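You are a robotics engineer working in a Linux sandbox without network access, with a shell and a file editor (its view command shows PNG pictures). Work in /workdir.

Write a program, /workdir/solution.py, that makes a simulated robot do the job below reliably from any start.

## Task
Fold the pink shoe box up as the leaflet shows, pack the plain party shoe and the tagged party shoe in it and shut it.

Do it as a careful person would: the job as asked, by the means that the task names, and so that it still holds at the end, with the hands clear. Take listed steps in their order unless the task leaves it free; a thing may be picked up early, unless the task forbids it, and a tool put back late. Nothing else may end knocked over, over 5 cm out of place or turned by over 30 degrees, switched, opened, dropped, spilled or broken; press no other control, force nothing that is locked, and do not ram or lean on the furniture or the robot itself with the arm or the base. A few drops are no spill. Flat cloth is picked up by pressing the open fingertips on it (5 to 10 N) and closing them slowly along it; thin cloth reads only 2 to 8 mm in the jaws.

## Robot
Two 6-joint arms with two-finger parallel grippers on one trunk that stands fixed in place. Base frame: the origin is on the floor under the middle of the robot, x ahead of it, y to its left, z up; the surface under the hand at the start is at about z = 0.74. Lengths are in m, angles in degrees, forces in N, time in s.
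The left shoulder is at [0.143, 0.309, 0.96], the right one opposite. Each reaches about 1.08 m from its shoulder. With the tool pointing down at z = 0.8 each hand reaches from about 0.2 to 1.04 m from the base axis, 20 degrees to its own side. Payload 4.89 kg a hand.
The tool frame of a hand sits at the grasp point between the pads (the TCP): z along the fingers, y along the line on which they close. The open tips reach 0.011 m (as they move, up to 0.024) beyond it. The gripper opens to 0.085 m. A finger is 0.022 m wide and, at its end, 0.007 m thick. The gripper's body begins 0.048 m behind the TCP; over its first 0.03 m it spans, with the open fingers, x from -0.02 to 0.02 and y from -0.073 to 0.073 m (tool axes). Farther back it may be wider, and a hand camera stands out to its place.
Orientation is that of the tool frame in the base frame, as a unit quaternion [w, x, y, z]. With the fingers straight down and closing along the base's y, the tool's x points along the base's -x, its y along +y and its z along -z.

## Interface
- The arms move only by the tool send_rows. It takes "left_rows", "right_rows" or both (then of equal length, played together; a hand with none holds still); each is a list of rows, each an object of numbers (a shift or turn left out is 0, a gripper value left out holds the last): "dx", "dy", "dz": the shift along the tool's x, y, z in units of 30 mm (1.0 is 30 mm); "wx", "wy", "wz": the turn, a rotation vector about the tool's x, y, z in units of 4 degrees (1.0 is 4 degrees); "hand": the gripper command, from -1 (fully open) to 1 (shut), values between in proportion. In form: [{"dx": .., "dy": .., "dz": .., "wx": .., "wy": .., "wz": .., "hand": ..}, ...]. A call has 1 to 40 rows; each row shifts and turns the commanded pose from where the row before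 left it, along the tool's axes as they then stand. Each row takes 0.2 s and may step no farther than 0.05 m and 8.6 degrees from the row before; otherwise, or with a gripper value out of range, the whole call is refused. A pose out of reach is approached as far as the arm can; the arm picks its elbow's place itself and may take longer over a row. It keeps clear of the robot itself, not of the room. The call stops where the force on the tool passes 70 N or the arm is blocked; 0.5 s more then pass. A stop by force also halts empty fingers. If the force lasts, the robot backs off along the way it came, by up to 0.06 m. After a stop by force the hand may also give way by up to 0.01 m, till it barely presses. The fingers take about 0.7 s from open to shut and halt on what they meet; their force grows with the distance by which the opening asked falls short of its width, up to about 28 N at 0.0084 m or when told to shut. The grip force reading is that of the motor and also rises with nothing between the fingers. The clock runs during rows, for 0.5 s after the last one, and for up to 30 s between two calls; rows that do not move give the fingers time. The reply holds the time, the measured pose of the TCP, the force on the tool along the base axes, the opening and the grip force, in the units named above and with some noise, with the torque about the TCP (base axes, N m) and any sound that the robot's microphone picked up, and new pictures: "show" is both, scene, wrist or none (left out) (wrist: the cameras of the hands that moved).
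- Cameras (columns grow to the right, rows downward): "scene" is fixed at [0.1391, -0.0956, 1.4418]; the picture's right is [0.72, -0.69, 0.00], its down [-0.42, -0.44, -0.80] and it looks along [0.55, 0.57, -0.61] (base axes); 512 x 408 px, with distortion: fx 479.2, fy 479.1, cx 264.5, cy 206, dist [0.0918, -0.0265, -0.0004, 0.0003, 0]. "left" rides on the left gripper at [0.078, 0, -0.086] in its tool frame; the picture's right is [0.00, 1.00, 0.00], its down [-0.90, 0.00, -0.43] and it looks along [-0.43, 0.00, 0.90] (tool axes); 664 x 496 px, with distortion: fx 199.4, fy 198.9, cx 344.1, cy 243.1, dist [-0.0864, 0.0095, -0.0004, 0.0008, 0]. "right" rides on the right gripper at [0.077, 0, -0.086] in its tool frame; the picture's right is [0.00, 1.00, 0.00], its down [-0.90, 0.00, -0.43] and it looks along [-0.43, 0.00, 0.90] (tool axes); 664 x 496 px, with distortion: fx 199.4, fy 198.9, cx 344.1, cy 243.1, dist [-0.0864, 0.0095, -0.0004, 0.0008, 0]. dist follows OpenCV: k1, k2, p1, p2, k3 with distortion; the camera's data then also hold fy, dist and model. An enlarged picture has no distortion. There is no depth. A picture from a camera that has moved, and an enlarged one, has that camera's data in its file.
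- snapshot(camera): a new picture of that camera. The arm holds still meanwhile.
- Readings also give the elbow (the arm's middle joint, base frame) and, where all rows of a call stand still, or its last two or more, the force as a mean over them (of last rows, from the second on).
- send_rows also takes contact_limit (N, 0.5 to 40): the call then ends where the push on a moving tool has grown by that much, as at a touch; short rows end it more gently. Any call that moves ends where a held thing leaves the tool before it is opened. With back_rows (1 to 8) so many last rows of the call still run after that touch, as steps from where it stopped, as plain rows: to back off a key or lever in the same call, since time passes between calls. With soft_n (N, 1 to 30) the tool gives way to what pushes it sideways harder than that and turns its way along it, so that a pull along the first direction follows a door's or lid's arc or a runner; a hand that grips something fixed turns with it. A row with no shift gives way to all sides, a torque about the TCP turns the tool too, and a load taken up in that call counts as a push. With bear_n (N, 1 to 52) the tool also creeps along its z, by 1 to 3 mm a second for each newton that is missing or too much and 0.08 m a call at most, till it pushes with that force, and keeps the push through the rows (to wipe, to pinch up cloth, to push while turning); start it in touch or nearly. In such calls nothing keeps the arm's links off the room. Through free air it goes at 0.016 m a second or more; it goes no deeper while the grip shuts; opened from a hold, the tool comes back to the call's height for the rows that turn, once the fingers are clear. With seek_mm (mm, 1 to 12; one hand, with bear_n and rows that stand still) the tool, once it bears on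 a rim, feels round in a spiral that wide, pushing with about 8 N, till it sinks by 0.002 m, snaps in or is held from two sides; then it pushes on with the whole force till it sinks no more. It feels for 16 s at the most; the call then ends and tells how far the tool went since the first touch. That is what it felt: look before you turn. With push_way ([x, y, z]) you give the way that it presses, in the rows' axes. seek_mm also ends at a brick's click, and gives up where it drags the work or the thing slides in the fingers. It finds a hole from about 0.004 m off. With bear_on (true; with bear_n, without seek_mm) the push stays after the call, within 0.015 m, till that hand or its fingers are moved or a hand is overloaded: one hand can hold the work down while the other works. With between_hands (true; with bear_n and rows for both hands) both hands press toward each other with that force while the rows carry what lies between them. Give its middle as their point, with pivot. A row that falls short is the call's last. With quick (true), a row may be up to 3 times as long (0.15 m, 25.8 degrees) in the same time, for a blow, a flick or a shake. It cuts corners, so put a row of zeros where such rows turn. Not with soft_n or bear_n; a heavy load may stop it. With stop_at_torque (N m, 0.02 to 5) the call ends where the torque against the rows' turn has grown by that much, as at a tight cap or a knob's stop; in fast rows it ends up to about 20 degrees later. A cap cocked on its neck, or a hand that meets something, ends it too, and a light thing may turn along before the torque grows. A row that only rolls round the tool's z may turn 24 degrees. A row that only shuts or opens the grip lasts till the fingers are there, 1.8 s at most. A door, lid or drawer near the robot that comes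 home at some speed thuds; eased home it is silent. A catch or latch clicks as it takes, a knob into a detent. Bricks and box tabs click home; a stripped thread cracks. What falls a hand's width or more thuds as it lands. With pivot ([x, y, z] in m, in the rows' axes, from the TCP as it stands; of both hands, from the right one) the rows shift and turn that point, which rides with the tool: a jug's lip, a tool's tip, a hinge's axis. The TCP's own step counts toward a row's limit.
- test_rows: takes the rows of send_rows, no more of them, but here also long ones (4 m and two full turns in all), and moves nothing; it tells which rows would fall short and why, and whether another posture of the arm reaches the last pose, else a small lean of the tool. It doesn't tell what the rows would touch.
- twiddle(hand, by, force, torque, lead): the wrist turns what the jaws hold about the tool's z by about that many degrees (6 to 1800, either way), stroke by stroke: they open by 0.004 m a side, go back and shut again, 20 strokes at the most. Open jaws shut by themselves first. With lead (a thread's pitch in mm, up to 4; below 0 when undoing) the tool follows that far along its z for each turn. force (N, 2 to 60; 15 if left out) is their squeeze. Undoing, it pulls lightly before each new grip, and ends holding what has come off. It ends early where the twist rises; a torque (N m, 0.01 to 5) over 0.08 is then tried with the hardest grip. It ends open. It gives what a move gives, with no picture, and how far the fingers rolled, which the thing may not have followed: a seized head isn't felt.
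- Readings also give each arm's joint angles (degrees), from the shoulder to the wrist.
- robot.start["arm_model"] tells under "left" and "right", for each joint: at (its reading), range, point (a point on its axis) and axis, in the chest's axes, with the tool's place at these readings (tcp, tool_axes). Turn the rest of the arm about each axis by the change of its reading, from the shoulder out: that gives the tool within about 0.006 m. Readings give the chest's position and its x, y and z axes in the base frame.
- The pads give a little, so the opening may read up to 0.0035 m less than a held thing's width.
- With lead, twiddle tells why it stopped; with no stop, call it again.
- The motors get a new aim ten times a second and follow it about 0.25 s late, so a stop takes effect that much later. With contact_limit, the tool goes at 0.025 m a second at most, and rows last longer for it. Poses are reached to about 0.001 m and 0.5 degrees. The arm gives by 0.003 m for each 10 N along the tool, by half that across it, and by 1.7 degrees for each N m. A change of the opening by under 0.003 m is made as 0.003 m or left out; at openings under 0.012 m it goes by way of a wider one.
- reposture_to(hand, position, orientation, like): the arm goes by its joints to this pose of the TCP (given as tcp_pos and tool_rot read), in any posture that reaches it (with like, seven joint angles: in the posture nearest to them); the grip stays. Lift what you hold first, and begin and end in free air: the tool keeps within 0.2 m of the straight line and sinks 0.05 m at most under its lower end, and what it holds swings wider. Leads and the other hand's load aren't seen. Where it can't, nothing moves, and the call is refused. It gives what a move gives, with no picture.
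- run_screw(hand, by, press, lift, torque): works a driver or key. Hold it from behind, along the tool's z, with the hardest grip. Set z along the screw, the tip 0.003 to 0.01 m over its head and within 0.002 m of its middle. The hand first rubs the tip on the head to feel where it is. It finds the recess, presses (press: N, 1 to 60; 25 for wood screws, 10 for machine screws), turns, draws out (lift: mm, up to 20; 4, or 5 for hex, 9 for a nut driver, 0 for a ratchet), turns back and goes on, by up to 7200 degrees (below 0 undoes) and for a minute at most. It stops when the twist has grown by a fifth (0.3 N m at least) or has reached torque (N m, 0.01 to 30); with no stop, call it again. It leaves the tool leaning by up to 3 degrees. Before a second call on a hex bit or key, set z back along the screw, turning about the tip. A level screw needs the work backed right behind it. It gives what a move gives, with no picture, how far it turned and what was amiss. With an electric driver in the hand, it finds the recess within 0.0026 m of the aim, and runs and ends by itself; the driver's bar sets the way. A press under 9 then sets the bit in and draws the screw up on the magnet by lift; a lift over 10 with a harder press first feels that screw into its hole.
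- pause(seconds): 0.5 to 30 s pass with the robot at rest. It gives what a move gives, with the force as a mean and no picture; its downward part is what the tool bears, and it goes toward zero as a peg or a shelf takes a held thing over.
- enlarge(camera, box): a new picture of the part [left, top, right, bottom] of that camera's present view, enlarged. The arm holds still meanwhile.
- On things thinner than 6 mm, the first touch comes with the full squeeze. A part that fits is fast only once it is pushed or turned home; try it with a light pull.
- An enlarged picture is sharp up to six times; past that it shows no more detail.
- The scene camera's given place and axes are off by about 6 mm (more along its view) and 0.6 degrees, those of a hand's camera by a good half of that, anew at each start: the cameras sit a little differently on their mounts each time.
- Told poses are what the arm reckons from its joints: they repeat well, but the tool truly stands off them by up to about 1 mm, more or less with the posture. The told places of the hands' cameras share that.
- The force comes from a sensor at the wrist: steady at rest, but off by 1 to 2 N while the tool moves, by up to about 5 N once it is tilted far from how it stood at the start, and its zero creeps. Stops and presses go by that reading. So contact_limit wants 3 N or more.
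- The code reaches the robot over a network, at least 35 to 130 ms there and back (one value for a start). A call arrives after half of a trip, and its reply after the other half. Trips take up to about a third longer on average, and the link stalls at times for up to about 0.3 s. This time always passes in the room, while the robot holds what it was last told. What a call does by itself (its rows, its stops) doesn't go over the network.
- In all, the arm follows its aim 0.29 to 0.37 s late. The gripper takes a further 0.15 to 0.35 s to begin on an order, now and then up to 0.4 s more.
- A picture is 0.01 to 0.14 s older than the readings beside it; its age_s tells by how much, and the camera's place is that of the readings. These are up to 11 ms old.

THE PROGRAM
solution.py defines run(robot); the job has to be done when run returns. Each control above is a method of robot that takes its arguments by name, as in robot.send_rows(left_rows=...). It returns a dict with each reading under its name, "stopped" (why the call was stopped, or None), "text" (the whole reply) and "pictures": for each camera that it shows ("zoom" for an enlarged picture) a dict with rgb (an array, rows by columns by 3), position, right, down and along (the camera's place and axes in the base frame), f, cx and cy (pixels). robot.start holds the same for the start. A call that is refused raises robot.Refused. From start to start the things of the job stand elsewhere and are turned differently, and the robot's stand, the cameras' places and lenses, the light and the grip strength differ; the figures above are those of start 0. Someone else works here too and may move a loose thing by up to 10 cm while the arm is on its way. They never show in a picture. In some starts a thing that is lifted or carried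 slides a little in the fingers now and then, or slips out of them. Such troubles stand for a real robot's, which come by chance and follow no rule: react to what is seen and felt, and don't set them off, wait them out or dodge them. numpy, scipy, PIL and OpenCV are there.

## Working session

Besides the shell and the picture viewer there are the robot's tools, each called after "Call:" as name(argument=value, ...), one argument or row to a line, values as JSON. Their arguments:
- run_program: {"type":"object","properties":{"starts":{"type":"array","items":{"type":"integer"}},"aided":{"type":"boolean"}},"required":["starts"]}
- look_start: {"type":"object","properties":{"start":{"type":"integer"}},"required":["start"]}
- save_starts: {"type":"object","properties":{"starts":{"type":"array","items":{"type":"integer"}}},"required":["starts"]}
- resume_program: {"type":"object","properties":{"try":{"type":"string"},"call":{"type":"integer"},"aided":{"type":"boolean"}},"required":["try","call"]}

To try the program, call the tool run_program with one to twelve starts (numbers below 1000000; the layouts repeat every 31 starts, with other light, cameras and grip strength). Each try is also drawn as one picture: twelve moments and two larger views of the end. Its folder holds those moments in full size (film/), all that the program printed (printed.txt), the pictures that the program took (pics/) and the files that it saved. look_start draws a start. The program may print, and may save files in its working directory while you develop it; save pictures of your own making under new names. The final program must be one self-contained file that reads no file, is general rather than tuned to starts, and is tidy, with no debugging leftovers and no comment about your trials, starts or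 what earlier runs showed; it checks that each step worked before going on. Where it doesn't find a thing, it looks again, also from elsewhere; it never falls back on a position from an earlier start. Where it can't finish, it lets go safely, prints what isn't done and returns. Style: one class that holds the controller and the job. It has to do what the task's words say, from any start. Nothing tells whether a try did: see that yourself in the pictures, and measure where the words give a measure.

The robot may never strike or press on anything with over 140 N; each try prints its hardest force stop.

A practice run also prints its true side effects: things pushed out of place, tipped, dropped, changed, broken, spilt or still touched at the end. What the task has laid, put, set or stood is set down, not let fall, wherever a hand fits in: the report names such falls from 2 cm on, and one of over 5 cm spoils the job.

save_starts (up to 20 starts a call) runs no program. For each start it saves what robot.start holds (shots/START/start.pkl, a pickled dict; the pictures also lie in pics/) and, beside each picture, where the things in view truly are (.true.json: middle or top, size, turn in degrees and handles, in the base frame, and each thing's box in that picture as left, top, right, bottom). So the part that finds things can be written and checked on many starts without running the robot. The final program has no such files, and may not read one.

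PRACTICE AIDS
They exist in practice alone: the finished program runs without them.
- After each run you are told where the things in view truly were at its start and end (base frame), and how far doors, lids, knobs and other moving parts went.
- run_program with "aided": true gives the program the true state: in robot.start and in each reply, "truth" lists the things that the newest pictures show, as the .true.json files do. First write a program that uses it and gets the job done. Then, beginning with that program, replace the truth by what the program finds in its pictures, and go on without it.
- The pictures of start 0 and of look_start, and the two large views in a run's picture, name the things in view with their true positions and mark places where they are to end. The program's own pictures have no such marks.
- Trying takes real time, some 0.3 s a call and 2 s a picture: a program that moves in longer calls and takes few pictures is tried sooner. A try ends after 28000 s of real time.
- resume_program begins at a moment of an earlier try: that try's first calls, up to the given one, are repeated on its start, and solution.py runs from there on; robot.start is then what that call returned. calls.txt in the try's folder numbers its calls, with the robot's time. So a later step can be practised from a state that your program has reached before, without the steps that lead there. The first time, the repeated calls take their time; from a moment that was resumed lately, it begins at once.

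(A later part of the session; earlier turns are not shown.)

```bash
cd /workdir; cat dev/vision.py
```

```text
#TOP
def mirrored(half):
    return half + [(u, -v) for u, v in half[::-1]]


def dotted(outline, spacing):
    """Points along a polygon, its corners among them, and the way out of it at each."""
    corners = np.array([(u, v, 0.0) for u, v in outline])
    points, outs, winding = [], [], np.cross(corners, np.roll(corners, -1, 0)).sum(0)
    for a, b in zip(corners, np.roll(corners, -1, 0)):
        count = max(1, round(np.linalg.norm(b - a) / spacing))
        points += [*np.linspace(a, b, count, endpoint=False)]
        outs += [unit(np.cross(b - a, winding))] * count
    return np.array(points), np.array(outs)


def blank():
    """For each panel of the flat blank: its parent, a point of its crease, the way out from there, its outline."""
    panels = {
        'base': (None, (0, 0), U, mirrored([(-69, 108.3), (69, 108.3)])),
        'front': ('base', (-69, 0), -U, mirrored([(-123, 5), (-132, 11), (-132, 105), (-69, 105)])),
        'back': ('base', (69, 0), U, mirrored([(69, 105), (132, 105)])),
        'lid': ('back', (132, 0), U, mirrored([(132, 97), (266.7, 97)])),
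        'tuck': ('lid', (266.7, 0), U, mirrored([(266.7, 92), (304, 92), (317.5, 85.5), (323, 72)]))}
    ear = [(71, 105), (71, 165), (75, 169), (113.5, 169), (126.5, 145), (130, 105)]
    wing = [(134.5, 97), (139, 111), (149.5, 124.5), (166, 137.5), (190, 150), (240, 150), (259.5, 97)]
    inner = [(66.3, 178.2), (63.2, 238), (50, 238), (48, 240.8), (24, 240.8), (22, 238)]
    for side, h in HAND.items():
        for name, parent, crease, outline in (
                ('front ear', 'front', 105, [(-u, v) for u, v in ear]),
                ('back ear', 'back', 105, ear),
                ('wing', 'lid', 97, wing),
                ('outer', 'base', 108.3, [(-70.5, 108.3), (-70.5, 171.5), (70.5, 171.5), (70.5, 108.3)]),
                ('top', h + ' outer', 171.5, [(-67, 171.5), (-67, 178.2), (67, 178.2), (67, 171.5)]),
                ('inner', h + ' top', 178.2, inner + [(-u, v) for u, v in inner[::-1]])):
            panels[f'{h} {name}'] = parent, (0, side * crease), side * V, [(u, side * v) for u, v in outline]
    return panels


def shoe():
    """Points of a shoe that stands on the origin with its toe along x: on its stuffing, on its upper and round it."""
    edge, outs = dotted(mirrored([(-82, 11), (-67, 21), (-13, 21), (10, 26), (42, 29), (70, 21), (85, 9)]), 9)
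    height = np.interp(edge[:, :1], (-83, -50, 20, 83), (36, 31, 28, 10)) * Z
    toe = [(x, y, 45 - 0.42 * x) for x in (48, 57, 66, 75) for y in (-12, -4, 4, 12)]
    return {'stuffing': np.array([(x, y, 33) for x in (-70, -61, -52, -43, -34, -27, 15, 22) for y in (-10, -3, 3, 10)]),
            'upper': np.vstack([toe, [(31, y, 30) for y in (-12, -7, 7, 12)], (edge - 3 * outs + 0.7 * height)[::2]]),
            'ring': np.vstack([edge + 4 * outs, edge + 3 * outs + height])}


def sample(image, at):
    at = np.float32(at)
    return cv2.remap(image, at[..., 0], at[..., 1], cv2.INTER_LINEAR)


def climb(score, state, steps, rounds=3):
    """The nearest best of a score, sought along each key with ever shorter steps."""
    best = score(state)
    for scale in 0.5 ** np.arange(rounds):
        for _ in range(15):
            before = best
            for key, step in steps.items():
                for way in (step, -step):
                    trial = {**state, key: state[key] + way * scale}
                    value = score(trial)
                    if value > best:
                        best, state = value, trial
                        break
            if best == before:
                break
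    return state


PANELS, SHOE = blank(), shoe()
EDGES = {name: dotted(panel[3], 5) for name, panel in PANELS.items()}
STARTS = np.cumsum([len(points) for points, _ in EDGES.values()])[:-1]
EARS = np.concatenate([['ear' in name] * len(points) for name, (points, _) in EDGES.items()])


#CLASS
class Vision(Core):
    # Seeing

    def view(self, h, picture):
        """A hand camera's picture with the maps that tell card, table, shoe and gripper apart."""
        view = {key: np.array(value) for key, value in picture.items() if key != 'model'}
        sharp = np.float32(picture['rgb'])
        soft = cv2.GaussianBlur(sharp, (0, 0), 1) + 6
        red, green, blue = np.log(soft).transpose(2, 0, 1)
        light, tint, warmth = soft.mean(2), red + blue - 2 * green, red - blue
        warmth -= np.median(warmth[-50:, 300:390])
        pink, glare = (tint > 0.19) & (light > 55), soft.max(2) > 257
        table = (tint < 0.12) & (warmth > 0.22) & (light > 35)
        clear, spread = np.pad(np.ones_like(light)[3:-3, 3:-3], 3), 1.6 * self.width(h)
        slot = 10 + 130 * (spread > 50)
        finger = vec((20 + spread, 10), (60 + spread, 55), (260 + spread, 170), (250 + spread, 270), (0, 270), (0, slot),
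                     (0.3 * spread, slot), (0.4 * spread, 10))
        for side in HAND:
            cv2.fillPoly(clear, [np.int32(finger * (side, 1) + (view['cx'], view['cy']))], 0)
        ground = cv2.GaussianBlur(np.float32(np.dstack([pink | table | glare, (pink | table) & ~glare])), (0, 0), 1)
        evidence = np.select([pink, table, glare | (light < 55)], [1, -1, 0], -0.3)
        cut = cv2.morphologyEx(red - green, cv2.MORPH_BLACKHAT, np.ones((7, 7))) - 2.5 / light
        cut = np.clip(cut, 0, 0.08) * (light > 0.8 * cv2.blur(light, (9, 9))) * clear
        return dict(view, hand=h, tint=tint, light=light, magenta=sharp @ np.float32([1, -2, 1]), clear=clear, cut=cut,
                    fair=clear * ~glare, evidence=np.float32(evidence * clear), maps=np.dstack([np.log(light), ground]))

    def snap(self, h):
        return self.view(h, self.robot.snapshot(camera=h)['pictures'][h])

    def see(self, state, view, points):
        """Where points of the base frame lie in a picture, whose camera sits on its mount as the state has it."""
        mount = vec(*(state.get((view['hand'], i), 0) for i in range(6)))
        axes = np.column_stack([view['right'], view['down'], view['along']])
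        local = ((points - 1000 * view['position']) @ axes - mount[:3]) @ cv2.Rodrigues(np.radians(mount[3:]))[0]
        x, y = np.moveaxis(np.clip(local[..., :2] / np.maximum(local[..., 2:], 1), -4, 4), -1, 0)
        k1, k2, p1, p2, k3 = view['dist']
        r2 = x * x + y * y
        g = 1 + r2 * (k1 + r2 * (k2 + r2 * k3))
        x, y = x * g + 2 * p1 * x * y + p2 * (r2 + 2 * x * x), y * g + p1 * (r2 + 2 * y * y) + 2 * p2 * x * y
        return np.stack([view['f'] * x + view['cx'], view['fy'] * y + view['cy']], -1)

    def shape(self, state):
        """The points along the edges of all panels, with the panel's normal and the way out at each."""
        frames = {None: (turn(Z, state['angle']), vec(state['x'], state['y'], TABLE + 1.3))}
        parts = []
        for name, (parent, crease, out, _) in PANELS.items():
            axes, origin = frames[parent]
            folded = axes @ turn(vec(out[1], -out[0], 0), state[name])
            frames[name] = axes, origin = folded, origin + (axes - folded)[:, :2] @ crease
            points, outs = EDGES[name]
            parts.append([points @ axes.T + origin, np.tile(axes[:, 2], (len(points), 1)), outs @ axes.T])
        return np.concatenate(parts, 1)

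    def faces(self, state, view, points, normals):
        """The pixels of the points, taken on that face of the card which looks toward the camera."""
        side = np.sign(((1000 * view['position'] - points) * normals).sum(1, keepdims=True))
        return self.see(state, view, points + 1.3 * side * normals)

    def silhouette(self, view, pixels):
        mask = np.zeros(view['light'].shape, np.uint8)
        for outline in np.split(np.int32(np.round(8 * pixels)), STARTS):
            cv2.fillPoly(mask, [outline], 1, shift=3)
        return mask

    def overlap(self, state, views):
        """How well the box covers what is pink in the pictures, and its ears' edges the grey strips of cut card."""
        points, normals, _ = self.shape(state)
        total = 0
        for view in views:
            pixels = self.faces(state, view, points, normals)
            mask = self.silhouette(view, pixels)
            total += cv2.mean(view['evidence'], mask)[0] * cv2.countNonZero(mask) + 300 * sample(view['cut'], pixels[None, EARS]).sum()
        return total

    def excess(self, state, views):
        """How many pink pixels lie close beyond the box's outline."""
        points, normals, _ = self.shape(state)
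        count = 0
        for view in views:
            beyond = cv2.distanceTransform(1 - self.silhouette(view, self.faces(state, view, points, normals)), cv2.DIST_L2, 3)
            count += ((beyond > 2) & (beyond < 12) & (view['evidence'] > 0)).sum()
        return count

    def match(self, state, view, reach):
        """The outline points where the card is seen to end, the pixels and normals there, and how many should be seen."""
        points, normals, outs = self.shape(state)
        pixels, ahead, beyond = (self.faces(state, view, points + step, normals) for step in (0, np.cross(normals, outs), outs))
        across = (ahead - pixels)[:, ::-1] * (1, -1)
        across *= np.sign(((beyond - pixels) * across).sum(1, keepdims=True)) / (np.linalg.norm(across, axis=1, keepdims=True) + 1e-9)
        near = pixels[:, None] + vec(-2.5, 2.5, 4)[:, None] * across[:, None]
        due = (sample(self.silhouette(view, pixels), near) == (1, 0, 0)).all(1) & (sample(view['fair'], near)[:, 0] > 0.9)
        due &= sample(view['maps'], near)[:, 0, 2] > 0.5
        offsets = np.arange(-reach - 3, reach + 3.1, 0.5)
        magenta, tint, light = (sample(view[key], pixels[:, None] + offsets[:, None] * across[:, None])
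                                for key in ('magenta', 'tint', 'light'))
        fall = (magenta[:, 4:-8] + magenta[:, 5:-7] - magenta[:, 7:-5] - magenta[:, 8:-4]) / (light[:, :-12] + 1)
        fall *= (tint[:, :-12] > 0.14) & (tint[:, 12:] < 0.55 * tint[:, :-12]) & (light[:, :-12] > 45) & (light[:, 12:] > 0)
        offsets = offsets[6:-6]
        peak = offsets[np.argmax(fall * (1 - 0.4 * np.abs(offsets) / reach), 1)]
        weights = np.maximum(fall - 0.5 * fall.max(1, keepdims=True), 0) * (np.abs(offsets - peak[:, None]) < 2)
        found = np.flatnonzero(due & (fall.max(1) > 0.15) & (weights.sum(1) > 0) & (np.abs(peak) < reach))
        offset = weights[found] @ offsets / weights[found].sum(1)
        return found, pixels[found] + offset[:, None] * across[found], across[found], due.sum()

    def refine(self, state, views, spread):
        """Fit the outline to the edges seen; spread tells how far each free key may be off.

        Returns the state, and for each picture how many outline points lie on an edge and how many should.
        """
        spread = {**spread, **{(view['hand'], 'blur'): 0.5 for view in views}}
        sigma, first = vec(*spread.values()), vec(*(state.get(key, 0) for key in spread))
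        x = first.copy()
        for reach in (9, 6, 4, 3, 3):
            matches = [self.match(state, view, reach) for view in views]

            def misfit(x):
                trial = {**state, **dict(zip(spread, x))}
                points, normals, _ = self.shape(trial)
                return [((self.faces(trial, view, points[found], normals[found]) - pixels) * across).sum(1)
                        + trial[view['hand'], 'blur'] for view, (found, pixels, across, _) in zip(views, matches)]
            errors = np.concatenate(misfit(x))
            slopes = np.column_stack([(np.concatenate(misfit(x + step)) - errors) * 20 for step in 0.05 * np.eye(len(x))])
            change = np.zeros(len(x))
            for _ in range(5):
                weighted = slopes.T / (2 + 2 * ((errors + slopes @ change) / (0.25 * reach)) ** 2)
                change = -np.linalg.solve(weighted @ slopes + np.diag(sigma ** -2), weighted @ errors + (x - first) / sigma ** 2)
            x += change
            state = {**state, **dict(zip(spread, x))}
        return state, np.array([((np.abs(errors) < 1.2).sum(), due) for errors, (*_, due) in zip(misfit(x), matches)])

    def locate(self, views, scans=(), wide=False):
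        """The box's state that fits the pictures, with the named panels tried at all angles, or None."""
        def score(state):
            return self.overlap(state, views) - 0.5 * sum(abs(state[name] - self.state[name]) for name in PANELS)
        steps = dict(x=16, y=16, angle=6)
        offsets = [(u, v, a) for u in (-70, 0, 70) for v in (-70, 0, 70) for a in (-25, 0, 25)] if wide else [(0, 0, 0)]
        state = max((climb(score, {**self.state, **{key: self.state[key] + d for key, d in zip(PLACE, offset)}}, steps, 2)
                     for offset in offsets), key=score)
        for _ in range(2):
            for name in scans:
                angles = range(-60, 133, 4) if 'ear' in name else range(0, 121 if name in ('front', 'back') else 91, 3)
                state = max([state] + [{**state, name: angle} for angle in angles], key=score)
            state = climb(score, state, {**steps, **dict.fromkeys(sorted(self.loose), 8)})
        state, counts = self.refine(state, views, {**dict.fromkeys(PLACE, 10), **dict.fromkeys(sorted(self.loose), 5)})
        seen, due = counts.sum(0)
        self.note(views, scans, state, counts)
        return state if seen > max(130, 0.45 * due) else None

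    def look(self, *scans):
        """Find the box anew with the hands that are free; where that fails, look from other places."""
        free = [h for h in HANDS if h not in self.busy]
        for nudge in (vec(-40, 0, 40), vec(80, 0, 0), vec(-40, 0, -40), None):
            views = [self.snap(h) for h in free]
            state = self.locate(views, scans) or self.locate(views, scans, wide=True)
            if state:
                self.state = state
                return views
            if nudge is None:
                raise RuntimeError('the box cannot be made out')
            for h in free:
                self.shift(h, nudge, wait=2)

    def shoe_pixels(self, view, places, points):
        """Where points of a shoe lie in a picture, for each place (x, y, z of its sole's middle, heading, pitch)."""
        axes = Rotation.from_euler('ZY', places[:, 3:], degrees=True).inv().as_matrix()
        return self.see(self.state, view, points @ axes + places[:, None, :3])

    def shoe_score(self, views, places, stride=1):
        """How well a shoe fits the pictures at each place: light stuffing, a dark upper, card or table round it."""
        total = count = 0
        for view in views:
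            clear = view['clear'].copy()
            if self.packed is not None:
                pixels = self.shoe_pixels(view, self.in_base([self.packed]), SHOE['ring'])
                cv2.fillConvexPoly(clear, cv2.convexHull(np.int32(pixels)), 0)
            means, weight = [], 1
            for points in SHOE.values():
                at = self.shoe_pixels(view, places, points[::stride])
                seen = sample(clear, at)[..., None] + 1e-4
                means.append((sample(view['maps'], at) * seen).sum(1).T / seen.sum((1, 2)))
                weight = np.minimum(weight, np.clip(2.5 * seen.mean((1, 2)) - 1, 0, 1))
            stuffing, upper, ring = means
            fit = np.clip(stuffing[0] - upper[0], -1, 1.1) + 1.4 * ring[1] - 1.2 * upper[1] - stuffing[2]
            total, count = total + weight * fit, count + weight
        return total / np.maximum(count, 0.7)

    def find_shoe(self, views, places, least, level=True):
        """The place at which a shoe fits best, searched from the places given, or None."""
        scores = np.concatenate([self.shoe_score(views, part, 3) for part in np.array_split(places, len(places) // 5000 + 1)])
        both, off_level = (-1, 0, 1), [0] if level else (-1, 0, 1)
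        steps = np.array([*product(both, both, off_level, both, off_level)]) * (1, 1, 1, 0.8, 0.8)
        places = places[np.argsort(scores)[-12:]]
        for size in (8, 8, 4, 4, 4, 2, 2, 1, 1):
            trials = places[:, None] + size * steps
            scores = self.shoe_score(views, trials.reshape(-1, 5)).reshape(len(places), -1)
            places = trials[range(len(places)), scores.argmax(1)]
        best = scores.max(1).argmax()
        self.note_shoe(views, scores.max(), places[best])
        return places[best] if scores.max() > least else None

    def in_base(self, places):
        places = np.array(places, float)
        return np.column_stack([places[:, :3] @ self.axes.T + self.origin, places[:, 3:] + (self.state['angle'], 0)])

    def in_box(self, place):
        return vec(*(place[:3] - self.origin) @ self.axes, wrap(place[3] - self.state['angle']), place[4])

    def survey(self, views):
        """Find the edges of the table, as distances from the blank along the table's own axes."""
        way = np.arange(-700, 700, 5.0)
        grid = np.dstack([*np.meshgrid(way, way), np.zeros((len(way),) * 2)])
        votes = sum(sample(view['fair'] * (view['maps'][..., 2] - 0.5), self.see(self.state, view, grid + self.origin))
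                    for view in views)

        def score(edges):
            u, v, _ = np.moveaxis(grid @ turn(Z, edges['angle']), -1, 0)
            depth = np.minimum(np.minimum(u - edges['front'], edges['back'] - u), np.minimum(v - edges['right'], edges['left'] - v))
            return (np.clip(depth / 5 + 0.5, 0, 1) * votes).sum()
        edges = dict(angle=self.state['angle'], front=-120, back=300, left=300, right=-300)
        for _ in range(2):
            edges = climb(score, edges, {**dict.fromkeys(edges, 32), 'angle': 6}, 4)
        self.table = dict(edges, origin=self.origin, axes=turn(Z, edges['angle']))

    def table_places(self, side):
        """Places for a shoe all over the table on a side of the box."""
        table = self.table
        spots = np.array([*product(np.arange(table['front'], 380, 16), np.arange(table['right'], table['left'], 16), [0])])
        spots = spots @ table['axes'].T + table['origin']
        return np.array([(*spot, heading, 0) for spot in spots if side * (spot - self.origin) @ self.axes[:, 1] > 120
                         for heading in range(0, 360, 20)])

    def find_blank(self, views):
        """The blank's rough place, tried from all over the reach of the arms."""
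        def score(state):
            return self.overlap(state, views)
        trials = sorted(({**self.state, 'x': x, 'y': y, 'angle': a} for x in range(400, 900, 80)
                         for y in range(-480, 561, 80) for a in range(-90, 91, 30)), key=score)
        return max((climb(score, trial, dict(x=32, y=32, angle=12), 4) for trial in trials[-6:]), key=score)

    def calibrate(self):
        """Find the blank, and from it how the hand cameras truly sit on their mounts; then the table and the shoes."""
        mounts = {(h, i): sigma for h in HANDS for i, sigma in enumerate((2, 2, 5, 0.3, 0.3, 0.3))}
        views = [self.view(h, self.now['pictures'][h]) for h in HANDS]
        for _ in range(3):
            self.state = self.find_blank(views)
            self.park(1, -1)
            views = [self.snap(h) for h in HANDS]
            self.state = self.find_blank(views)
            for side, h in HAND.items():
                for azimuth in (100, 180, 260):
                    axes = tool(camera=azimuth - self.state['angle'])
                    self.move({h: self.pose(vec(50, 60 * side, 180) - 60 * axes[:, 0], axes)}, wait=2, strict=False)
                    views.append(self.snap(h))
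                self.park(side)
            state, counts = self.refine(self.state, views, {**dict.fromkeys(PLACE, 20), **mounts})
            self.note(views, (), state, counts)
            if (counts[:, 0] > 0.6 * counts[:, 1]).all():
                self.state = state
                self.survey(views)
                for side in HAND:
                    self.shoes[side] = self.find_shoe(views, self.table_places(side), 0.9)
                return
            views = [self.snap(h) for h in HANDS]
        raise RuntimeError('the flat blank cannot be made out')
```

```bash
cd /workdir; sed -n 1,300p dev/steps.py
```

```text
#CLASS
class Steps(Vision):
    # Handling the card

    def approach(self, hover):
        """Take hands to their hover poses; begin anew where the box has been moved meanwhile."""
        for _ in range(3):
            paths = hover()
            self.move(paths, wait=2)
            state = self.locate([self.snap(h) for h in HANDS if h not in self.busy])
            if state and max(abs(state[key] - self.state[key]) for key in PLACE) < 7:
                return
            self.park(*(side for side, h in HAND.items() if h in paths))
            self.look()
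        self.move(hover())

    def attempt(self, step, *arguments):
        try:
            step(*arguments)
        except Halted:
            self.retreat()

    def achieve(self, step, done, failure):
        """Do a step, and again while its check fails."""
        for _ in range(3):
            self.attempt(step)
            if done():
                return
        raise RuntimeError(failure)

    def expect(self, angles):
        self.state.update(angles)
        self.loose.update(angles)

    def stands(self, name, least):
        self.look(name)
        return self.state[name] >= least

    def against(self, point, normal, axes):
        """The pose in which the shut fingertips touch the card at a point of its middle plane, from the normal's side."""
        stand = 1.3 + 11 * abs(normal @ axes[:, 0]) + 5.5 * abs(normal @ axes[:, 1])
        return self.pose(point + stand * normal, axes)

    def push_arc(self, hinge, out, up, radius, angles, axes):
        """Poses that push a flap, which lies along out and folds toward up, through the angles."""
        return [self.against(hinge + radius * (cos(a) * out + sin(a) * up), sin(a) * out - cos(a) * up, axes)
                for a in angles]

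    def hook_arc(self, hinge, out, length, depth, angles, axes):
        """Poses that fold a flap up with a finger that leans outward and reaches so far under its free edge."""
        slope = np.degrees(np.arctan2(-axes[2, 2], -axes[:, 2] @ out)) + 7
        poses = []
        for a in angles:
            b = max(a, slope)
            edge = hinge + length * (cos(a) * out + sin(a) * Z)
            under = min(depth, (edge[2] - 8) / sin(b))
            poses.append(self.against(edge - under * (cos(b) * out + sin(b) * Z), sin(b) * out - cos(b) * Z, axes))
        return poses

    def lift_edge(self, h, hinge, out, length, axes, newtons, angle):
        """Lift the free edge of a flat flap by the friction of an upright finger that is pushed against it."""
        def at(r, z):
            return self.pose(hinge + (r + 11) * out + z * Z, axes)
        for newtons in (newtons, newtons + 3, newtons + 5):
            self.move({h: [at(length + 9, 40), at(length + 9, 7)]}, step=25, wait=2)
            rest = self.force(h)
            self.move({h: at(length + 9, -4)}, step=2, strict=False, contact_limit=3)
            low, reach = self.tip(h)[2] - 0.5 if self.now['stopped'] else 1, length - newtons / 5
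            self.move({h: at(length + 9, low)})
            for _ in range(4):
                self.move({h: at(reach, low)}, step=2, wait=2)
                push = (self.force(h) - rest) @ out
                if push > newtons - 1.5:
                    break
                reach -= min(4, (newtons - push) / 3)
            centre = (self.tip(h) - hinge) @ out - 11 - length
            rise = np.r_[1:4, 4:10:1.5, 10:angle + 1:2.5]
            self.move({h: [at(centre + (reach - centre) * cos(a), low + (reach - centre) * sin(a)) for a in rise]})
            self.dwell(3)
            load = self.force(h); self.ang('lifted')
            self.move({h: at(length + 14, 0.9 * length * sin(angle))}, step=10, wait=5)
            self.resync(h)
            print(f'lifted {push:.1f} {load - self.force(h)} centre {centre:.1f} low {low:.1f}')
            if np.linalg.norm(load - self.force(h)) > 0.8:
                return

    def pinch_front(self, depth=31):
        """Pinch the front wall with the left hand; returns the tip's place and the tool's axes."""
        tilt = turn(V, np.clip(self.state['front'], 75, 90) - 90)
        tip, axes = vec(-69, 35, 1.3) + (63 - depth) * tilt @ Z, tilt @ tool(0, 0, 90)
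        for _ in range(3):
            self.approach(lambda: {'left': self.pose(tip - 90 * axes[:, 2], axes, 35)})
            self.move({'left': self.pose(tip, axes, 35)}, step=20)
            self.move({'left': self.pose(tip, axes)}, wait=3)
            if 1 < self.width('left') < 6:
                return tip, axes
            self.let_go(tip, axes)
            self.park(1)
            self.look()
        raise RuntimeError('the front wall cannot be gripped')

    def let_go(self, tip, axes):
        self.move({'left': self.pose(tip, axes, 26)}, wait=3)
        self.move({'left': self.pose(tip - 70 * axes[:, 2], axes, 26)})

    def slide(self, goal, depth):
        tip, axes = self.pinch_front(depth)
        paths = {h: [] for h in HANDS}
        for place in np.linspace([self.state[key] for key in PLACE], [goal[key] for key in PLACE], 9):
            self.state.update(zip(PLACE, place))
            paths['left'].append(self.pose(tip + Z, axes))
            paths['right'].append(self.lookout(-1))
        self.move(paths, step=16, wait=2, strict=False)
        self.let_go(tip, axes)
        self.park(1, -1)

    def arrange(self, goal, zones, wall=400, back=60, depth=31):
        """Slide the box toward a place that suits the arms, with the zones (u, u, v, v) free of shoes."""
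        table, zones = self.table, np.reshape(zones, (-1, 2, 2))
        shoes = np.reshape([place[:3] + k * turn(Z, place[3]) @ U for place in self.shoes.values() if place is not None
                            for k in (-62, -20, 20, 58)], (-1, 3))

        def score(state):
            origin = vec(state['x'], state['y'], TABLE)
            local = ((shoes - origin) @ turn(Z, state['angle']))[:, None, :2]
            beyond = np.maximum(zones[..., 0] - local, local - zones[..., 1])
            room = np.linalg.norm(np.maximum(beyond, 0), axis=-1) + np.minimum(beyond.max(-1), 0)
            u, v, _ = (origin - table['origin']) @ table['axes']
            limits = vec(table['front'] + 120 - u, u - back, v + wall - table['left'], table['right'] + 220 - v)
            away = (vec(*(state[key] for key in PLACE)) - goal) / (35, 35, 6)
            return -(away @ away + (np.maximum(38 - room, 0).max(0, initial=0) ** 2).sum() / 50 + (np.maximum(limits, 0) ** 2).sum() / 10)
        for _ in range(3):
            best = climb(score, self.state, dict(x=24, y=24, angle=6), 4)
            print('arrange', goal, vec(*(self.state[k] for k in PLACE)), round(score(self.state), 1), '->', vec(*(best[k] for k in PLACE)), round(score(best), 1))
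            if score(best) - score(self.state) < 1.5:
                return
            self.attempt(self.slide, best, depth)
            self.look()

    # Folding the tray

    def raise_front(self):
        holder, lifter, hook, hinge = tool(0, -30), tool(0.5), tool(-35, 0, 270), vec(-69, 30, 1.3)
        self.approach(lambda: {'left': self.pose((-152, 0, 90), lifter), 'right': self.pose((50, -60, 90), holder)})
        self.press('right', vec(50, -40, 2.6), holder, 40)
        if self.state['front'] < 15:
            self.lift_edge('left', vec(-69, -25, 0), -U, 63, lifter, 18, 50)
        self.move({'left': [self.pose((-155, 30, 30), hook), self.pose((-145, 30, 8), hook)]})
        self.move({'left': self.hook_arc(hinge, -U, 63, 15, range(10, 131, 10), hook)}, step=7)
        self.move({'left': self.push_arc(hinge, -U, Z, 50, (140, 150, 160), hook)}, step=5)
        self.dwell(12); self.say('front bent')
        self.move({'left': self.push_arc(hinge, -U, Z, 50, (140, 120, 100, 80, 70), hook) + [self.pose((-105, 30, 100), hook)]}, step=12)
        self.shift('right', vec(0, -40, 100))
        self.park(1, -1)
        self.expect({'front': 88, 'left front ear': -27, 'right front ear': -27})

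    def raise_back(self):
        """Bring the right hand under the lid, and with it bend the back wall over until it stands by itself."""
        under, hinge = tool(4, -51, 120), vec(69, -58, 1.3)
        if self.state['back'] < 35:
            tip, axes = self.pinch_front()
            self.move({'right': [self.pose((120, -130, 190), tool(0, -35, 150)), self.pose((285, -140, 150), under)]})
            pivot, tilts = vec(-67, 238, 0), [turn(U, -24 * k) @ turn(V, -5 * k) for k in np.linspace(0, 1, 5)]
            roll = [self.pose(pivot + tilt @ (tip - pivot), tilt @ axes) for tilt in tilts]
            self.move({'left': roll}, step=8, wait=1); self.heights()
            self.move({'right': [self.pose((285, -115, 80), under), self.pose((285, -57, 40), under)]}, step=20); self.heights()
            self.move({'left': roll[::-1]}, step=8); self.heights()
            self.let_go(tip, axes)
            self.move({'left': self.pose((-15, -20, 100), tool(-20))})
            self.press('left', vec(-15, -20, 2.6), tool(-20), 35)
            self.move({'right': self.push_arc(hinge, U, Z, 218, range(20, 106, 5), under)}, step=20)
            self.dwell(4)
            self.move({'right': self.push_arc(hinge, U, Z, 218, range(100, 39, -10), under)}, step=25)
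            self.shift('left', 110 * Z)
        else:
            self.move({'right': [self.pose((130, -260, 230), tool(0, -35, 150)), self.pose((250, -200, 170), under),
                                 *self.push_arc(hinge, U, Z, 218, [40], under)]})
        self.move({'left': self.pose((-10, 205, 100), tool(-25, 10, 135))})
        self.press('left', vec(-10, 205, 2.6), tool(-25, 10, 135), 35)
        sweep = []
        for a in range(50, 141, 10):
            k = np.interp(a, (90, 140), (0, 1))
            axes = tool(4 + 11 * k, 31 * k - 51, 120)
            sweep += self.push_arc(hinge + 28 * k * V, U, Z, 218, [a], axes)
        self.move({'right': sweep}, step=20)
        hinge = hinge + 28 * V
        self.move({'right': self.push_arc(hinge, U, Z, 52, [138], axes)}, step=8)
        self.move({'right': self.push_arc(hinge, U, Z, 52, (145, 152, 160, 168), axes)}, step=4)
        self.dwell(12); self.say('back bent'); self.ang('back bent')
        back = [self.push_arc(hinge, U, Z, 52, [a], tool(np.interp(a, (85, 140), (45, 15)), -30, 120))[0] for a in range(150, 79, -10)]
        self.move({'right': back + [self.pose((130, -190, 70), tool(30, -30, 120)), self.pose((90, -250, 190), tool(0, -30, 150))]}, step=20)
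        self.shift('left', 110 * Z)
        self.park(1, -1)
        self.expect({'back': 92, 'lid': 0, 'left back ear': -35, 'right back ear': -35})

    def hold_base(self, side):
        axes = tool(0, side * 15, 180 - 90 * side)
        if HAND[side] not in self.busy:
            self.approach(lambda: {HAND[side]: self.pose((-40, side * 90, 120), axes)})
            self.press(HAND[side], vec(-4, side * 40, 2.6), axes, 40)
            self.look()

    def leave_base(self, side):
        self.shift(HAND[side], 25 * Z)
        self.shift(HAND[side], vec(-35, side * 40, 95))
        self.park(side)

    def ear_path(self, side, end, angles):
        hinge, poses = vec(end * 69, side * 105, 24), []
        for a in angles:
            if end > 0:
                axes = tool(np.interp(a, (-30, 60), (4, -23)), side * np.interp(a, (40, 110), (27, 15)),
                            180 - side * np.interp(a, (40, 100), (90, 0)))
                radius = np.interp(a, (40, 90), (60, 46))
            else:
                axes = tool(np.interp(a, (70, 130), (-12, 5)), side * 15)
                radius = np.interp(a, (0, 70), (54, 46))
            poses += self.push_arc(hinge, side * V, -end * U, radius, [a], axes)
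        return poses

    def fold_ear(self, side, end, name):
        """Bend an ear so far in that it springs back to the line of the side wall."""
        self.hold_base(-side)
        h, out, up, ahead = HAND[side], side * self.axes @ V, 75 * Z, self.axes @ U
        path = self.ear_path(side, end, range(-50 - 10 * (end > 0), 161, 10))
        p, axes, _ = path[0]
        self.move({h: [(p + 1.6 * up + 65 * out - 50 * (end + 1) * ahead, axes, 0), (p + 0.7 * up + 55 * out, axes, 0),
                       (p + 25 * out, axes, 0), path[0]]})
        self.move({h: path}, step=12)
        self.dwell(10); self.say('ear')
        back = self.ear_path(side, end, range(150, 89, -10))
        p, axes, _ = back[-1]
        self.move({h: back + [(p + 28 * out, axes, 0), (p + 45 * out + up - 20 * ahead, axes, 0)]}, step=15)
        self.park(side)
        self.expect({name: 88})

    def roll_path(self, side):
        """Poses in which one finger stands a side wall up and rolls it over while the other comes to lie behind it."""
        out, poses = side * V, []

        def way(angle):
            return cos(angle) * out + sin(angle) * Z

        def add(point, facing, lean, slant, gap=0, behind=None):
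            axes, across, normal = turn(U, -side * lean) @ tool(-slant), way(-lean), way(facing - 90)
            finger = point + slant * U + normal * (1.3 + 11 * abs(normal @ axes[:, 0]) + 2.5 * abs(normal @ across))
            if behind:
                gap = (109.6 + behind - finger @ out) / cos(lean) - 3.5
            poses.append(self.pose(finger + (3.5 + gap / 2) * across, axes, gap))
        for outer, top, inner, radius, *hand in (
                (0, 0, 40, 27, 35, 15), (6, 5, 48, 26, 35, 15), (18, 8, 52, 26, 35, 15), (32, 8, 54, 26, 33, 20),
                (46, 8, 54, 27, 30, 26, 10), (60, 8, 54, 28, 27, 32, 25), (75, 8, 54, 29, 24, 37, 40),
                (90, 10, 55, 31, 20, 37, 55), (90, 30, 55, 33, 20, 37, 50), (90, 48, 56, 35, 18, 37, 0, 12),
                (90, 65, 57, 37, 13, 37, 0, 9), (90, 78, 60, 39, 7, 37, 0, 6), (90, 86, 68, 40, 2, 37, 0, 4),
                (90, 88, 79, 40, 0, 37, 0, 2)):
            facing = outer + top + inner
            add(108.3 * out + 1.3 * Z + 63.2 * way(outer) + 6.7 * way(outer + top) + radius * way(facing), facing, *hand)
        return poses

    def fold_side(self, side):
        """Stand a side wall up, roll it over the ears and press it down until its tabs click."""
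        h, lifter, astride = HAND[side], tool(camera=270), tool(-37)
        self.hold_base(-side)
        self.move({h: self.pose((-4, side * 250, 110), lifter)})
        self.lift_edge(h, vec(-4, side * 177, 0), side * V, 61.2, lifter, 15, 68); self.ang('rest')
        path = self.roll_path(side)
        axes = self.axes.T @ path[0][1]
        self.move({h: [self.pose((15, side * 265, 50), axes), self.pose((15, side * 245, 14), axes), path[0]]}, step=15)
        self.move({h: path[1:8]}, step=10)
        self.move({h: path[8:]}, step=5); self.ang('rolled')
        self.move({h: self.pose((37, side * 105, 26), astride, 14)}, wait=2)
        self.leave_base(-side)
        self.busy.add(h)
        self.clicks = 0
        self.expect({f'{h} {part}': 90 for part in ('outer', 'top', 'inner')})
        for gap, newtons in ((7.5, 40), (4.5, 50), (7.5, 52), (1, 52)):
            self.grip(h, gap)
            self.bear(h, newtons, 4); self.say(f'pressed {self.clicks}', [h]); self.ang()
            if self.clicks:
                break
        else:
            self.hold_base(-side)
        self.move({h: self.pose(self.tip(h) + 3 * Z, astride, 26)}, wait=3)
        self.move({h: self.pose((-20, side * 105, 110), astride, 26)})
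        self.park(side)

    def locked(self, h):
        """Whether a side wall stands rolled over; from then on it holds the ears and the other walls square."""
        parts = [f'{h} {part}' for part in ('outer', 'top', 'inner')]
        self.state.update(dict.fromkeys(parts, 90))
        if self.stands(parts[0], 80):
            fixed = ['front', 'back', f'{h} front ear', f'{h} back ear', *parts]
            self.state.update(dict.fromkeys(fixed, 90))
            self.loose -= set(fixed)
            return True
        self.expect(dict.fromkeys(parts, self.state[parts[0]]))
        self.look(*parts)
        return False

    def build_side(self, side):
```

```bash
cd /workdir; sed -n 300,561p dev/steps.py
```

```text
    def build_side(self, side):
        h = HAND[side]
        for end, name in ((1, h + ' back ear'), (-1, h + ' front ear')):
            self.achieve(lambda: self.fold_ear(side, end, name), lambda: self.stands(name, 50), f'the {name} does not stay in')
        self.achieve(lambda: self.fold_side(side), lambda: self.locked(h), f'the {h} wall is not locked')

    # Packing the shoes

    def holding(self, place, hand, gap=0.0, back=0.0):
        """The pose of a hand, with the axes given in the shoe's own, that holds by its waist a shoe at a place."""
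        place = vec(*place)
        shoe = turn(Z, place[3]) @ turn(V, place[4])
        axes = shoe @ hand
        return self.pose(place[:3] + shoe @ vec(-8, 0, 18) - back * axes[:, 2], axes, 46)[:2] + (gap,)

    def stance(self, side, place):
        """The least lean toward the heel, and cant, with which an arm reaches a shoe and keeps off the room's wall."""
        shoulder = 1000 * (np.array(self.robot.start['arm_model'][HAND[side]]['point'][0]) + self.robot.start['chest position'])

        def cost(lean, cant):
            p, axes, _ = self.holding(place, tool(-lean, -cant), back=60)
            x, y, _ = p - 242 * axes[:, 2] - shoulder
            out = turn(Z, np.degrees(np.arctan2(y, x) + side * np.arcsin(134 / np.hypot(x, y)))) @ V
            wrist = p - 242 * axes[:, 2] + 100 * unit(np.cross(out, axes[:, 2])) + 127 * side * out
            room = self.table['left'] - (wrist - self.table['origin']) @ self.table['axes'][:, 1]
            return abs(lean - place[4]) + 2 * cant + max(np.hypot(x, y) - 870 + 45 * sin(lean), 0) + max(70 - room, 0)
        return min(product(range(0, 50, 5), range(0, 25, 5)), key=lambda angles: cost(*angles))

    def seek_shoe(self, side):
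        """Look over a side of the table for its shoe, from several places if need be."""
        h, views = HAND[side], []
        for u, v, lean in ((130, 270, 25), (-20, 260, 10), (200, 230, 10)):
            self.move({h: self.pose((u, side * v, 275), tool(-lean))}, wait=2, strict=False)
            views.append(self.snap(h))
            place = self.find_shoe(views, self.table_places(side), 1.2)
            if place is not None:
                return self.in_box(place)
        raise RuntimeError('a shoe cannot be found')

    def hover_over(self, side, place, gap):
        lean, cant = self.stance(side, place); print('stance', lean, cant)
        self.move({HAND[side]: self.holding(place + (0, 0, 50, 0, 0), tool(-lean, -cant), gap, 60)}, wait=2)
        return lean, cant

    def sight_shoe(self, side):
        """Hover over the shoe on the table until it is seen where it was expected; returns its place and the stance."""
        place = self.seek_shoe(side)
        for _ in range(4):
            stance = self.hover_over(side, place, 80)
            near = [place * (1, 1, 0, 0, 0) + (u, v, 0, heading, 0)
                    for u, v, heading in product(range(-120, 121, 15), range(-120, 121, 15), range(0, 360, 20))]
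            seen = self.find_shoe([self.snap(HAND[side])], self.in_base(near), 1.3)
            if seen is not None and np.abs(self.in_box(seen) - place).max() < 15:
                return self.in_box(seen), stance
            place = self.seek_shoe(side) if seen is None else self.in_box(seen)
        raise Halted('a shoe is not where it was seen')

    def set_down(self, h, place, hand):
        """Lower the shoe by feel; tells whether it came all the way."""
        pose = self.holding(place, hand)
        self.move({h: pose}, step=8, wait=1, retries=0, strict=False, contact_limit=6); self.say('down', [h])
        return self.measured(h)[0][2] < pose[0][2] + 10

    def stow(self, side, place, u, height):
        """Grip a shoe and carry it round the lid's wing, across the side wall and down into the box."""
        h, gap, heading = HAND[side], 80 if place is None else 60, -90 * side
        place, (lean, cant) = self.sight_shoe(side) if place is None else (place, self.hover_over(side, place, gap))
        hand, canted = tool(-lean), tool(-lean, -cant)
        self.move({h: self.holding(place, canted, gap, 35)})
        self.move({h: self.holding(place, canted, gap)}, step=8, contact_limit=10)
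        self.move({h: self.holding(place, canted)}, wait=4); self.say('fetched', [h])
        if not 30 < self.width(h) < 54:
            raise Halted('a shoe is not gripped')
        way = [(40, side * 255, 12, 0, 0), (-25, side * 235, 40, 0, 0), (-35, side * 190, 84, heading / 3, 0),
               (-30, side * 100, 84, heading, 0), (min(u, -12), 0, 84, heading, 0)]
        at_box = abs(place[1]) < 170 and place[0] < 70
        self.move({h: self.holding(place + (0, 0, 84 if at_box else 12, 0, 0), canted)}, retries=0)
        self.carry(h, [self.holding(step, hand) for step in way[4 * at_box:]])
        view = self.locate([self.snap(HAND[-side])])
        self.state = view or self.state
        self.move({h: self.holding((u, 0, 72, heading, 0), hand)}, wait=1, retries=0)
        place = vec(u, 0, 2.6 + height, heading, 0)
        if not self.set_down(h, place, hand):
            self.move({h: [self.holding(step, hand) for step in way[::-1]]}, step=20, retries=0)
            place = way[0] - vec(0, 0, 14, 0, 0)
            self.set_down(h, place, hand)
        self.grip(h, 54, 3)
        self.move({h: [self.holding(place + (0, 0, 42, 0, 0), hand, 54), self.holding(place + (-10, 0, 88, 0, 0), hand, 54)]}, step=15)

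    def carry(self, h, path):
        self.move({h: path}, step=20, wait=2, retries=0)

    def shoe_in_box(self, views):
        """The place of a shoe, other than the one packed before, that stands lengthwise in the box, or None."""
        places = product(range(-40, 41, 8), (-16, 0, 16), [2.6], (-105, -90, -75, 75, 90, 105), [0])
        place = self.find_shoe(views, self.in_base([*places]), 0.8)
        return None if place is None else self.in_box(place)

    def stray_shoe(self, views):
        """The place of a shoe that has come to lie in the box, on it or against it, or None."""
        places = [(u, v, z, heading, pitch) for u, v, heading in product(range(-90, 51, 14), range(-168, 169, 14), range(0, 360, 20))
                  for z, pitch in ((2, 0), (35, -25), (35, 25), (48, -38), (48, 38), (66, 0))]
        place = self.find_shoe(views, self.in_base(places), 1, level=False)
        return None if place is None else self.in_box(place)

    def pack(self, side, u, height):
        place = None
        for _ in range(5):
            try:
                self.stow(side, place, u, height)
            except Halted:
                self.grip(HAND[side], max(58, self.gap[HAND[side]]))
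                self.shift(HAND[side], 100 * Z)
            self.park(side)
            views = self.look(); self.shoe_truth()
            place = self.shoe_in_box(views)
            if place is not None and place[0] > u - 12 and abs(place[1]) < 22:
                del self.shoes[side]
                return
            place = self.stray_shoe(views)
        raise RuntimeError('a shoe is not in the box')

    def at_back(self):
        """Whether the first shoe stands at the back wall; from then on it is left out of the search for shoes."""
        place = self.shoe_in_box(self.look())
        self.packed = place if place is not None and place[0] > 24 else None
        return self.packed is not None

    def push_back(self):
        """Open the fingers between the front wall and the first shoe, which so slides to the back wall."""
        axes = tool(7, 0, 90)
        self.approach(lambda: {'left': self.pose((-44, 0, 125), tool(0, 0, 90))})
        self.move({'left': [self.pose((-44, 0, 60), axes), self.pose((-48, 0, 21), axes)]}, step=15, contact_limit=10)
        self.move({'left': [self.pose((gap / 2 - 48, 0, 21 - gap / 15), axes, gap) for gap in range(6, 64, 7)]}, wait=3); self.say('spread')
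        self.move({'left': self.pose((-20, 0, 19), axes, 40)}, wait=2)
        self.move({'left': self.pose((-30, 0, 125), tool(0, 0, 90), 40)})
        self.park(1)

    # Shutting the lid

    def fold_tuck(self):
        """Pinch the tuck flap and twist it toward the box."""
        def at(angle, gap=0.0, reach=27, down=0.0, aside=0.0):
            tilt = turn(V, -angle)
            return self.pose(vec(72, aside, 198.8 - down) + reach * tilt @ Z, tilt @ tool(0, 0, 90), gap)
        self.approach(lambda: {'left': self.pose((-10, 170, 250), tool(-10, 5, 120), 60)})
        self.move({'left': [at(8, 60, aside=135), at(8, 60)]})
        self.move({'left': at(8)}, wait=3)
        self.move({'left': [at(a, down=1.5) for a in range(10, 101, 10)]}, spin=5)
        self.dwell(4); self.say('tuck')
        self.move({'left': [at(a, down=0.5) for a in range(100, 54, -9)]}, spin=5)
        self.move({'left': at(55, 40)}, wait=3)
        self.move({'left': at(55, 40, 85)})
        self.park(1)
        self.expect({'tuck': 47})

    def wing_grip(self, side, wing, lid=0.0, gap=0.0, back=0.0):
        """The pose of a hand that pinches a wing of the lid."""
        twist, shut = turn(Z, side * wing), turn(V, -lid)
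        axes = twist @ tool(0, side * 25, 180 - 90 * side)
        tip = vec(0, side * 97, 72) + twist @ (side * 38 * V) - back * axes[:, 2]
        return self.pose(LID_HINGE + shut @ tip - np.interp(lid, (0, 15), (0.5, 2)) * Z, shut @ axes, gap)

    def enter_wings(self):
        """Pinch both wings, twist them in and lower the lid by them until they are between the side walls."""
        def both(*poses):
            return {h: [self.wing_grip(side, *pose) for pose in poses] for side, h in HAND.items()}
        self.approach(lambda: {h: self.pose((0, side * 190, 220), tool(0, side * 15, 180 - 60 * side), 50)
                               for side, h in HAND.items()})
        wing, lid = np.mean([self.state[h + ' wing'] for h in HANDS]), self.state['lid']
        self.move(both((wing, lid, 50, 70), (wing, lid, 50)), step=18)
        self.move(both((wing, lid)), wait=3)
        self.expect({'left wing': 50, 'right wing': 50})
        if not all(1 < self.width(h) < 6 for h in HANDS):
            raise Halted('a wing is not gripped')
        self.move(both(*((wing, a) for a in np.linspace(lid, 0, 6)), *((a,) for a in np.linspace(wing, 95, 6))), spin=5); self.say('wings'); self.ang()
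        self.move(both(*((np.interp(a, (30, 45), (95, 90)), a) for a in range(0, 46, 5))), spin=3); self.say('lid'); self.ang()

    def leave_wing(self, side):
        self.move({HAND[side]: self.wing_grip(side, 90, 45, 18)}, wait=3)
        self.move({HAND[side]: self.wing_grip(side, 90, 45, 18, 75)}, step=15)

    def claw(self, lid, tuck, gap, lift=0.0):
        """The pose of the left hand with one fingertip on the tuck flap and the other over the lid."""
        along = turn(V, -lid - tuck) @ Z
        finger = LID_HINGE + turn(V, -lid) @ vec(0, 20, 134.5) + 27 * along + 3.3 * np.cross(V, along) + lift * Z
        return self.pose(finger + (gap / 2 + 2) * turn(V, -31) @ U, tool(-31, 0, 90), gap)

    def lid_push(self, lid, gap, lift=0.0):
        """The pose of the left hand with its far fingertip on the lid."""
        finger = LID_HINGE + turn(V, -lid) @ vec(1.3, 20, 108) + lift * Z
        return self.pose(finger - gap / 2 * turn(V, -31) @ U, tool(-31, 0, 90), gap)

    def enter_tuck(self):
        """Take the lid over from the wings, back the box with the right hand and steer the flap behind the front wall."""
        stop = tool(8, -10, 330)
        self.leave_wing(1)
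        self.move({'left': self.pose((-150, 120, 190), tool(-50, 8, 150))}, wait=2)
        self.state.update({'lid': 45, 'left wing': 88, 'right wing': 88})
        self.loose, self.busy = set(), {'right'}
        self.look()
        self.move({'left': [self.pose((-100, 50, 210), tool(-31, 0, 90), 50), self.claw(45, 47, 50, 20)]})
        self.move({'left': self.claw(45, 47, 50)}, step=8, wait=1); self.say('touch')
        self.leave_wing(-1); self.ang('right free')
        self.move({'right': [self.pose((-110, -200, 140), tool(-45, -10, 200)), self.pose((20, -200, 150), tool(0, -8, 270)),
                             self.pose((115, -170, 110), stop), self.pose((105, -10, 60), stop), self.pose((97, -10, 38), stop)]})
        self.move({'right': self.pose((80, -10, 38), stop)}, step=5); self.say('stop'); self.ang()
        for part in (((48, 58, 50), (52, 70, 50), (55, 82, 50)), ((57, 95, 46), (58, 108, 38), (60, 121, 30)), ((65, 120, 31), (70, 116, 34))):
            self.move({'left': [self.claw(*x) for x in part]}, step=5, wait=1); self.say('tuck'); self.ang()
        self.move({'left': [self.lid_push(70 + k / 2, 34 + 4 * k) for k in range(1, 6)]}, wait=2); self.say('open'); self.ang()
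        self.move({'right': [self.pose((105, -10, 50), stop), self.pose((105, -60, 190), tool(0, -10, 300))]})
        self.park(-1)

    def close_lid(self):
        if self.state['lid'] < 45:
            self.enter_wings()
            self.enter_tuck()
        elif self.state['tuck'] > 75:
            self.approach(lambda: {'left': self.lid_push(60, 54, 30)})
        else:
            raise RuntimeError('the tuck flap is outside the box')
        self.move({'left': [self.lid_push(lid, 54) for lid in (74, 78, 82, 86, 89, 92)]}, step=5); self.say('shut'); self.ang()
        self.dwell(10)
        self.move({'left': self.lid_push(92, 54, 80)}, step=8)

    def is_shut(self):
        """Look across the lid from both sides: it has to lie flat, its flap inside."""
        self.move({h: self.pose((-50, side * 160, 165), tool(-43, side * 20, 180 - 25 * side)) for side, h in HAND.items()},
                  wait=2, strict=False)
        flaps = {'lid': 90, 'tuck': 90, 'left wing': 88, 'right wing': 88}
        self.expect(flaps)
        views = self.look(*flaps)
        self.park(1, -1); print('excess', self.excess({**self.state, **flaps}, views))
        return self.excess({**self.state, **flaps}, views) < 30

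    # The job

    def walls(self):
        flaps, ears = (-70, 70, -241, 241), (-132, 135, -185, 185)
        self.achieve(self.raise_front, lambda: self.stands('front', 65), 'the front wall does not stand')
        self.arrange((630, 10, -45), [flaps, ears, (132, 323, -150, 150)], back=-12)
        self.achieve(self.raise_back, lambda: self.stands('back', 80), 'the back wall does not stand')

    def right_side(self):
        flaps, ears = (-70, 70, -241, 241), (-132, 135, -185, 185)
        self.arrange((640, 0, -46), [flaps, ears, (-45, 40, -330, -230)])
        self.build_side(-1)

    def left_side(self):
        self.arrange((590, -20, -22), [(-70, 70, -112, 241), (-132, 135, 0, 185), (-45, 40, 230, 330)], wall=455)
        self.build_side(1)

    def shoes_in(self):
        self.arrange((620, 0, -42), [(-80, 230, -170, 170)])
        self.pack(1, -5, 0)
        self.achieve(self.push_back, self.at_back, 'the first shoe is not at the back')
        self.pack(-1, -29, 8)

    def shut(self):
        self.arrange((575, -10, -22), [], wall=430, depth=15)
        self.achieve(self.fold_tuck, lambda: self.stands('tuck', 30), 'the tuck flap is not folded')
        self.achieve(self.close_lid, self.is_shut, 'the lid is not shut')
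```

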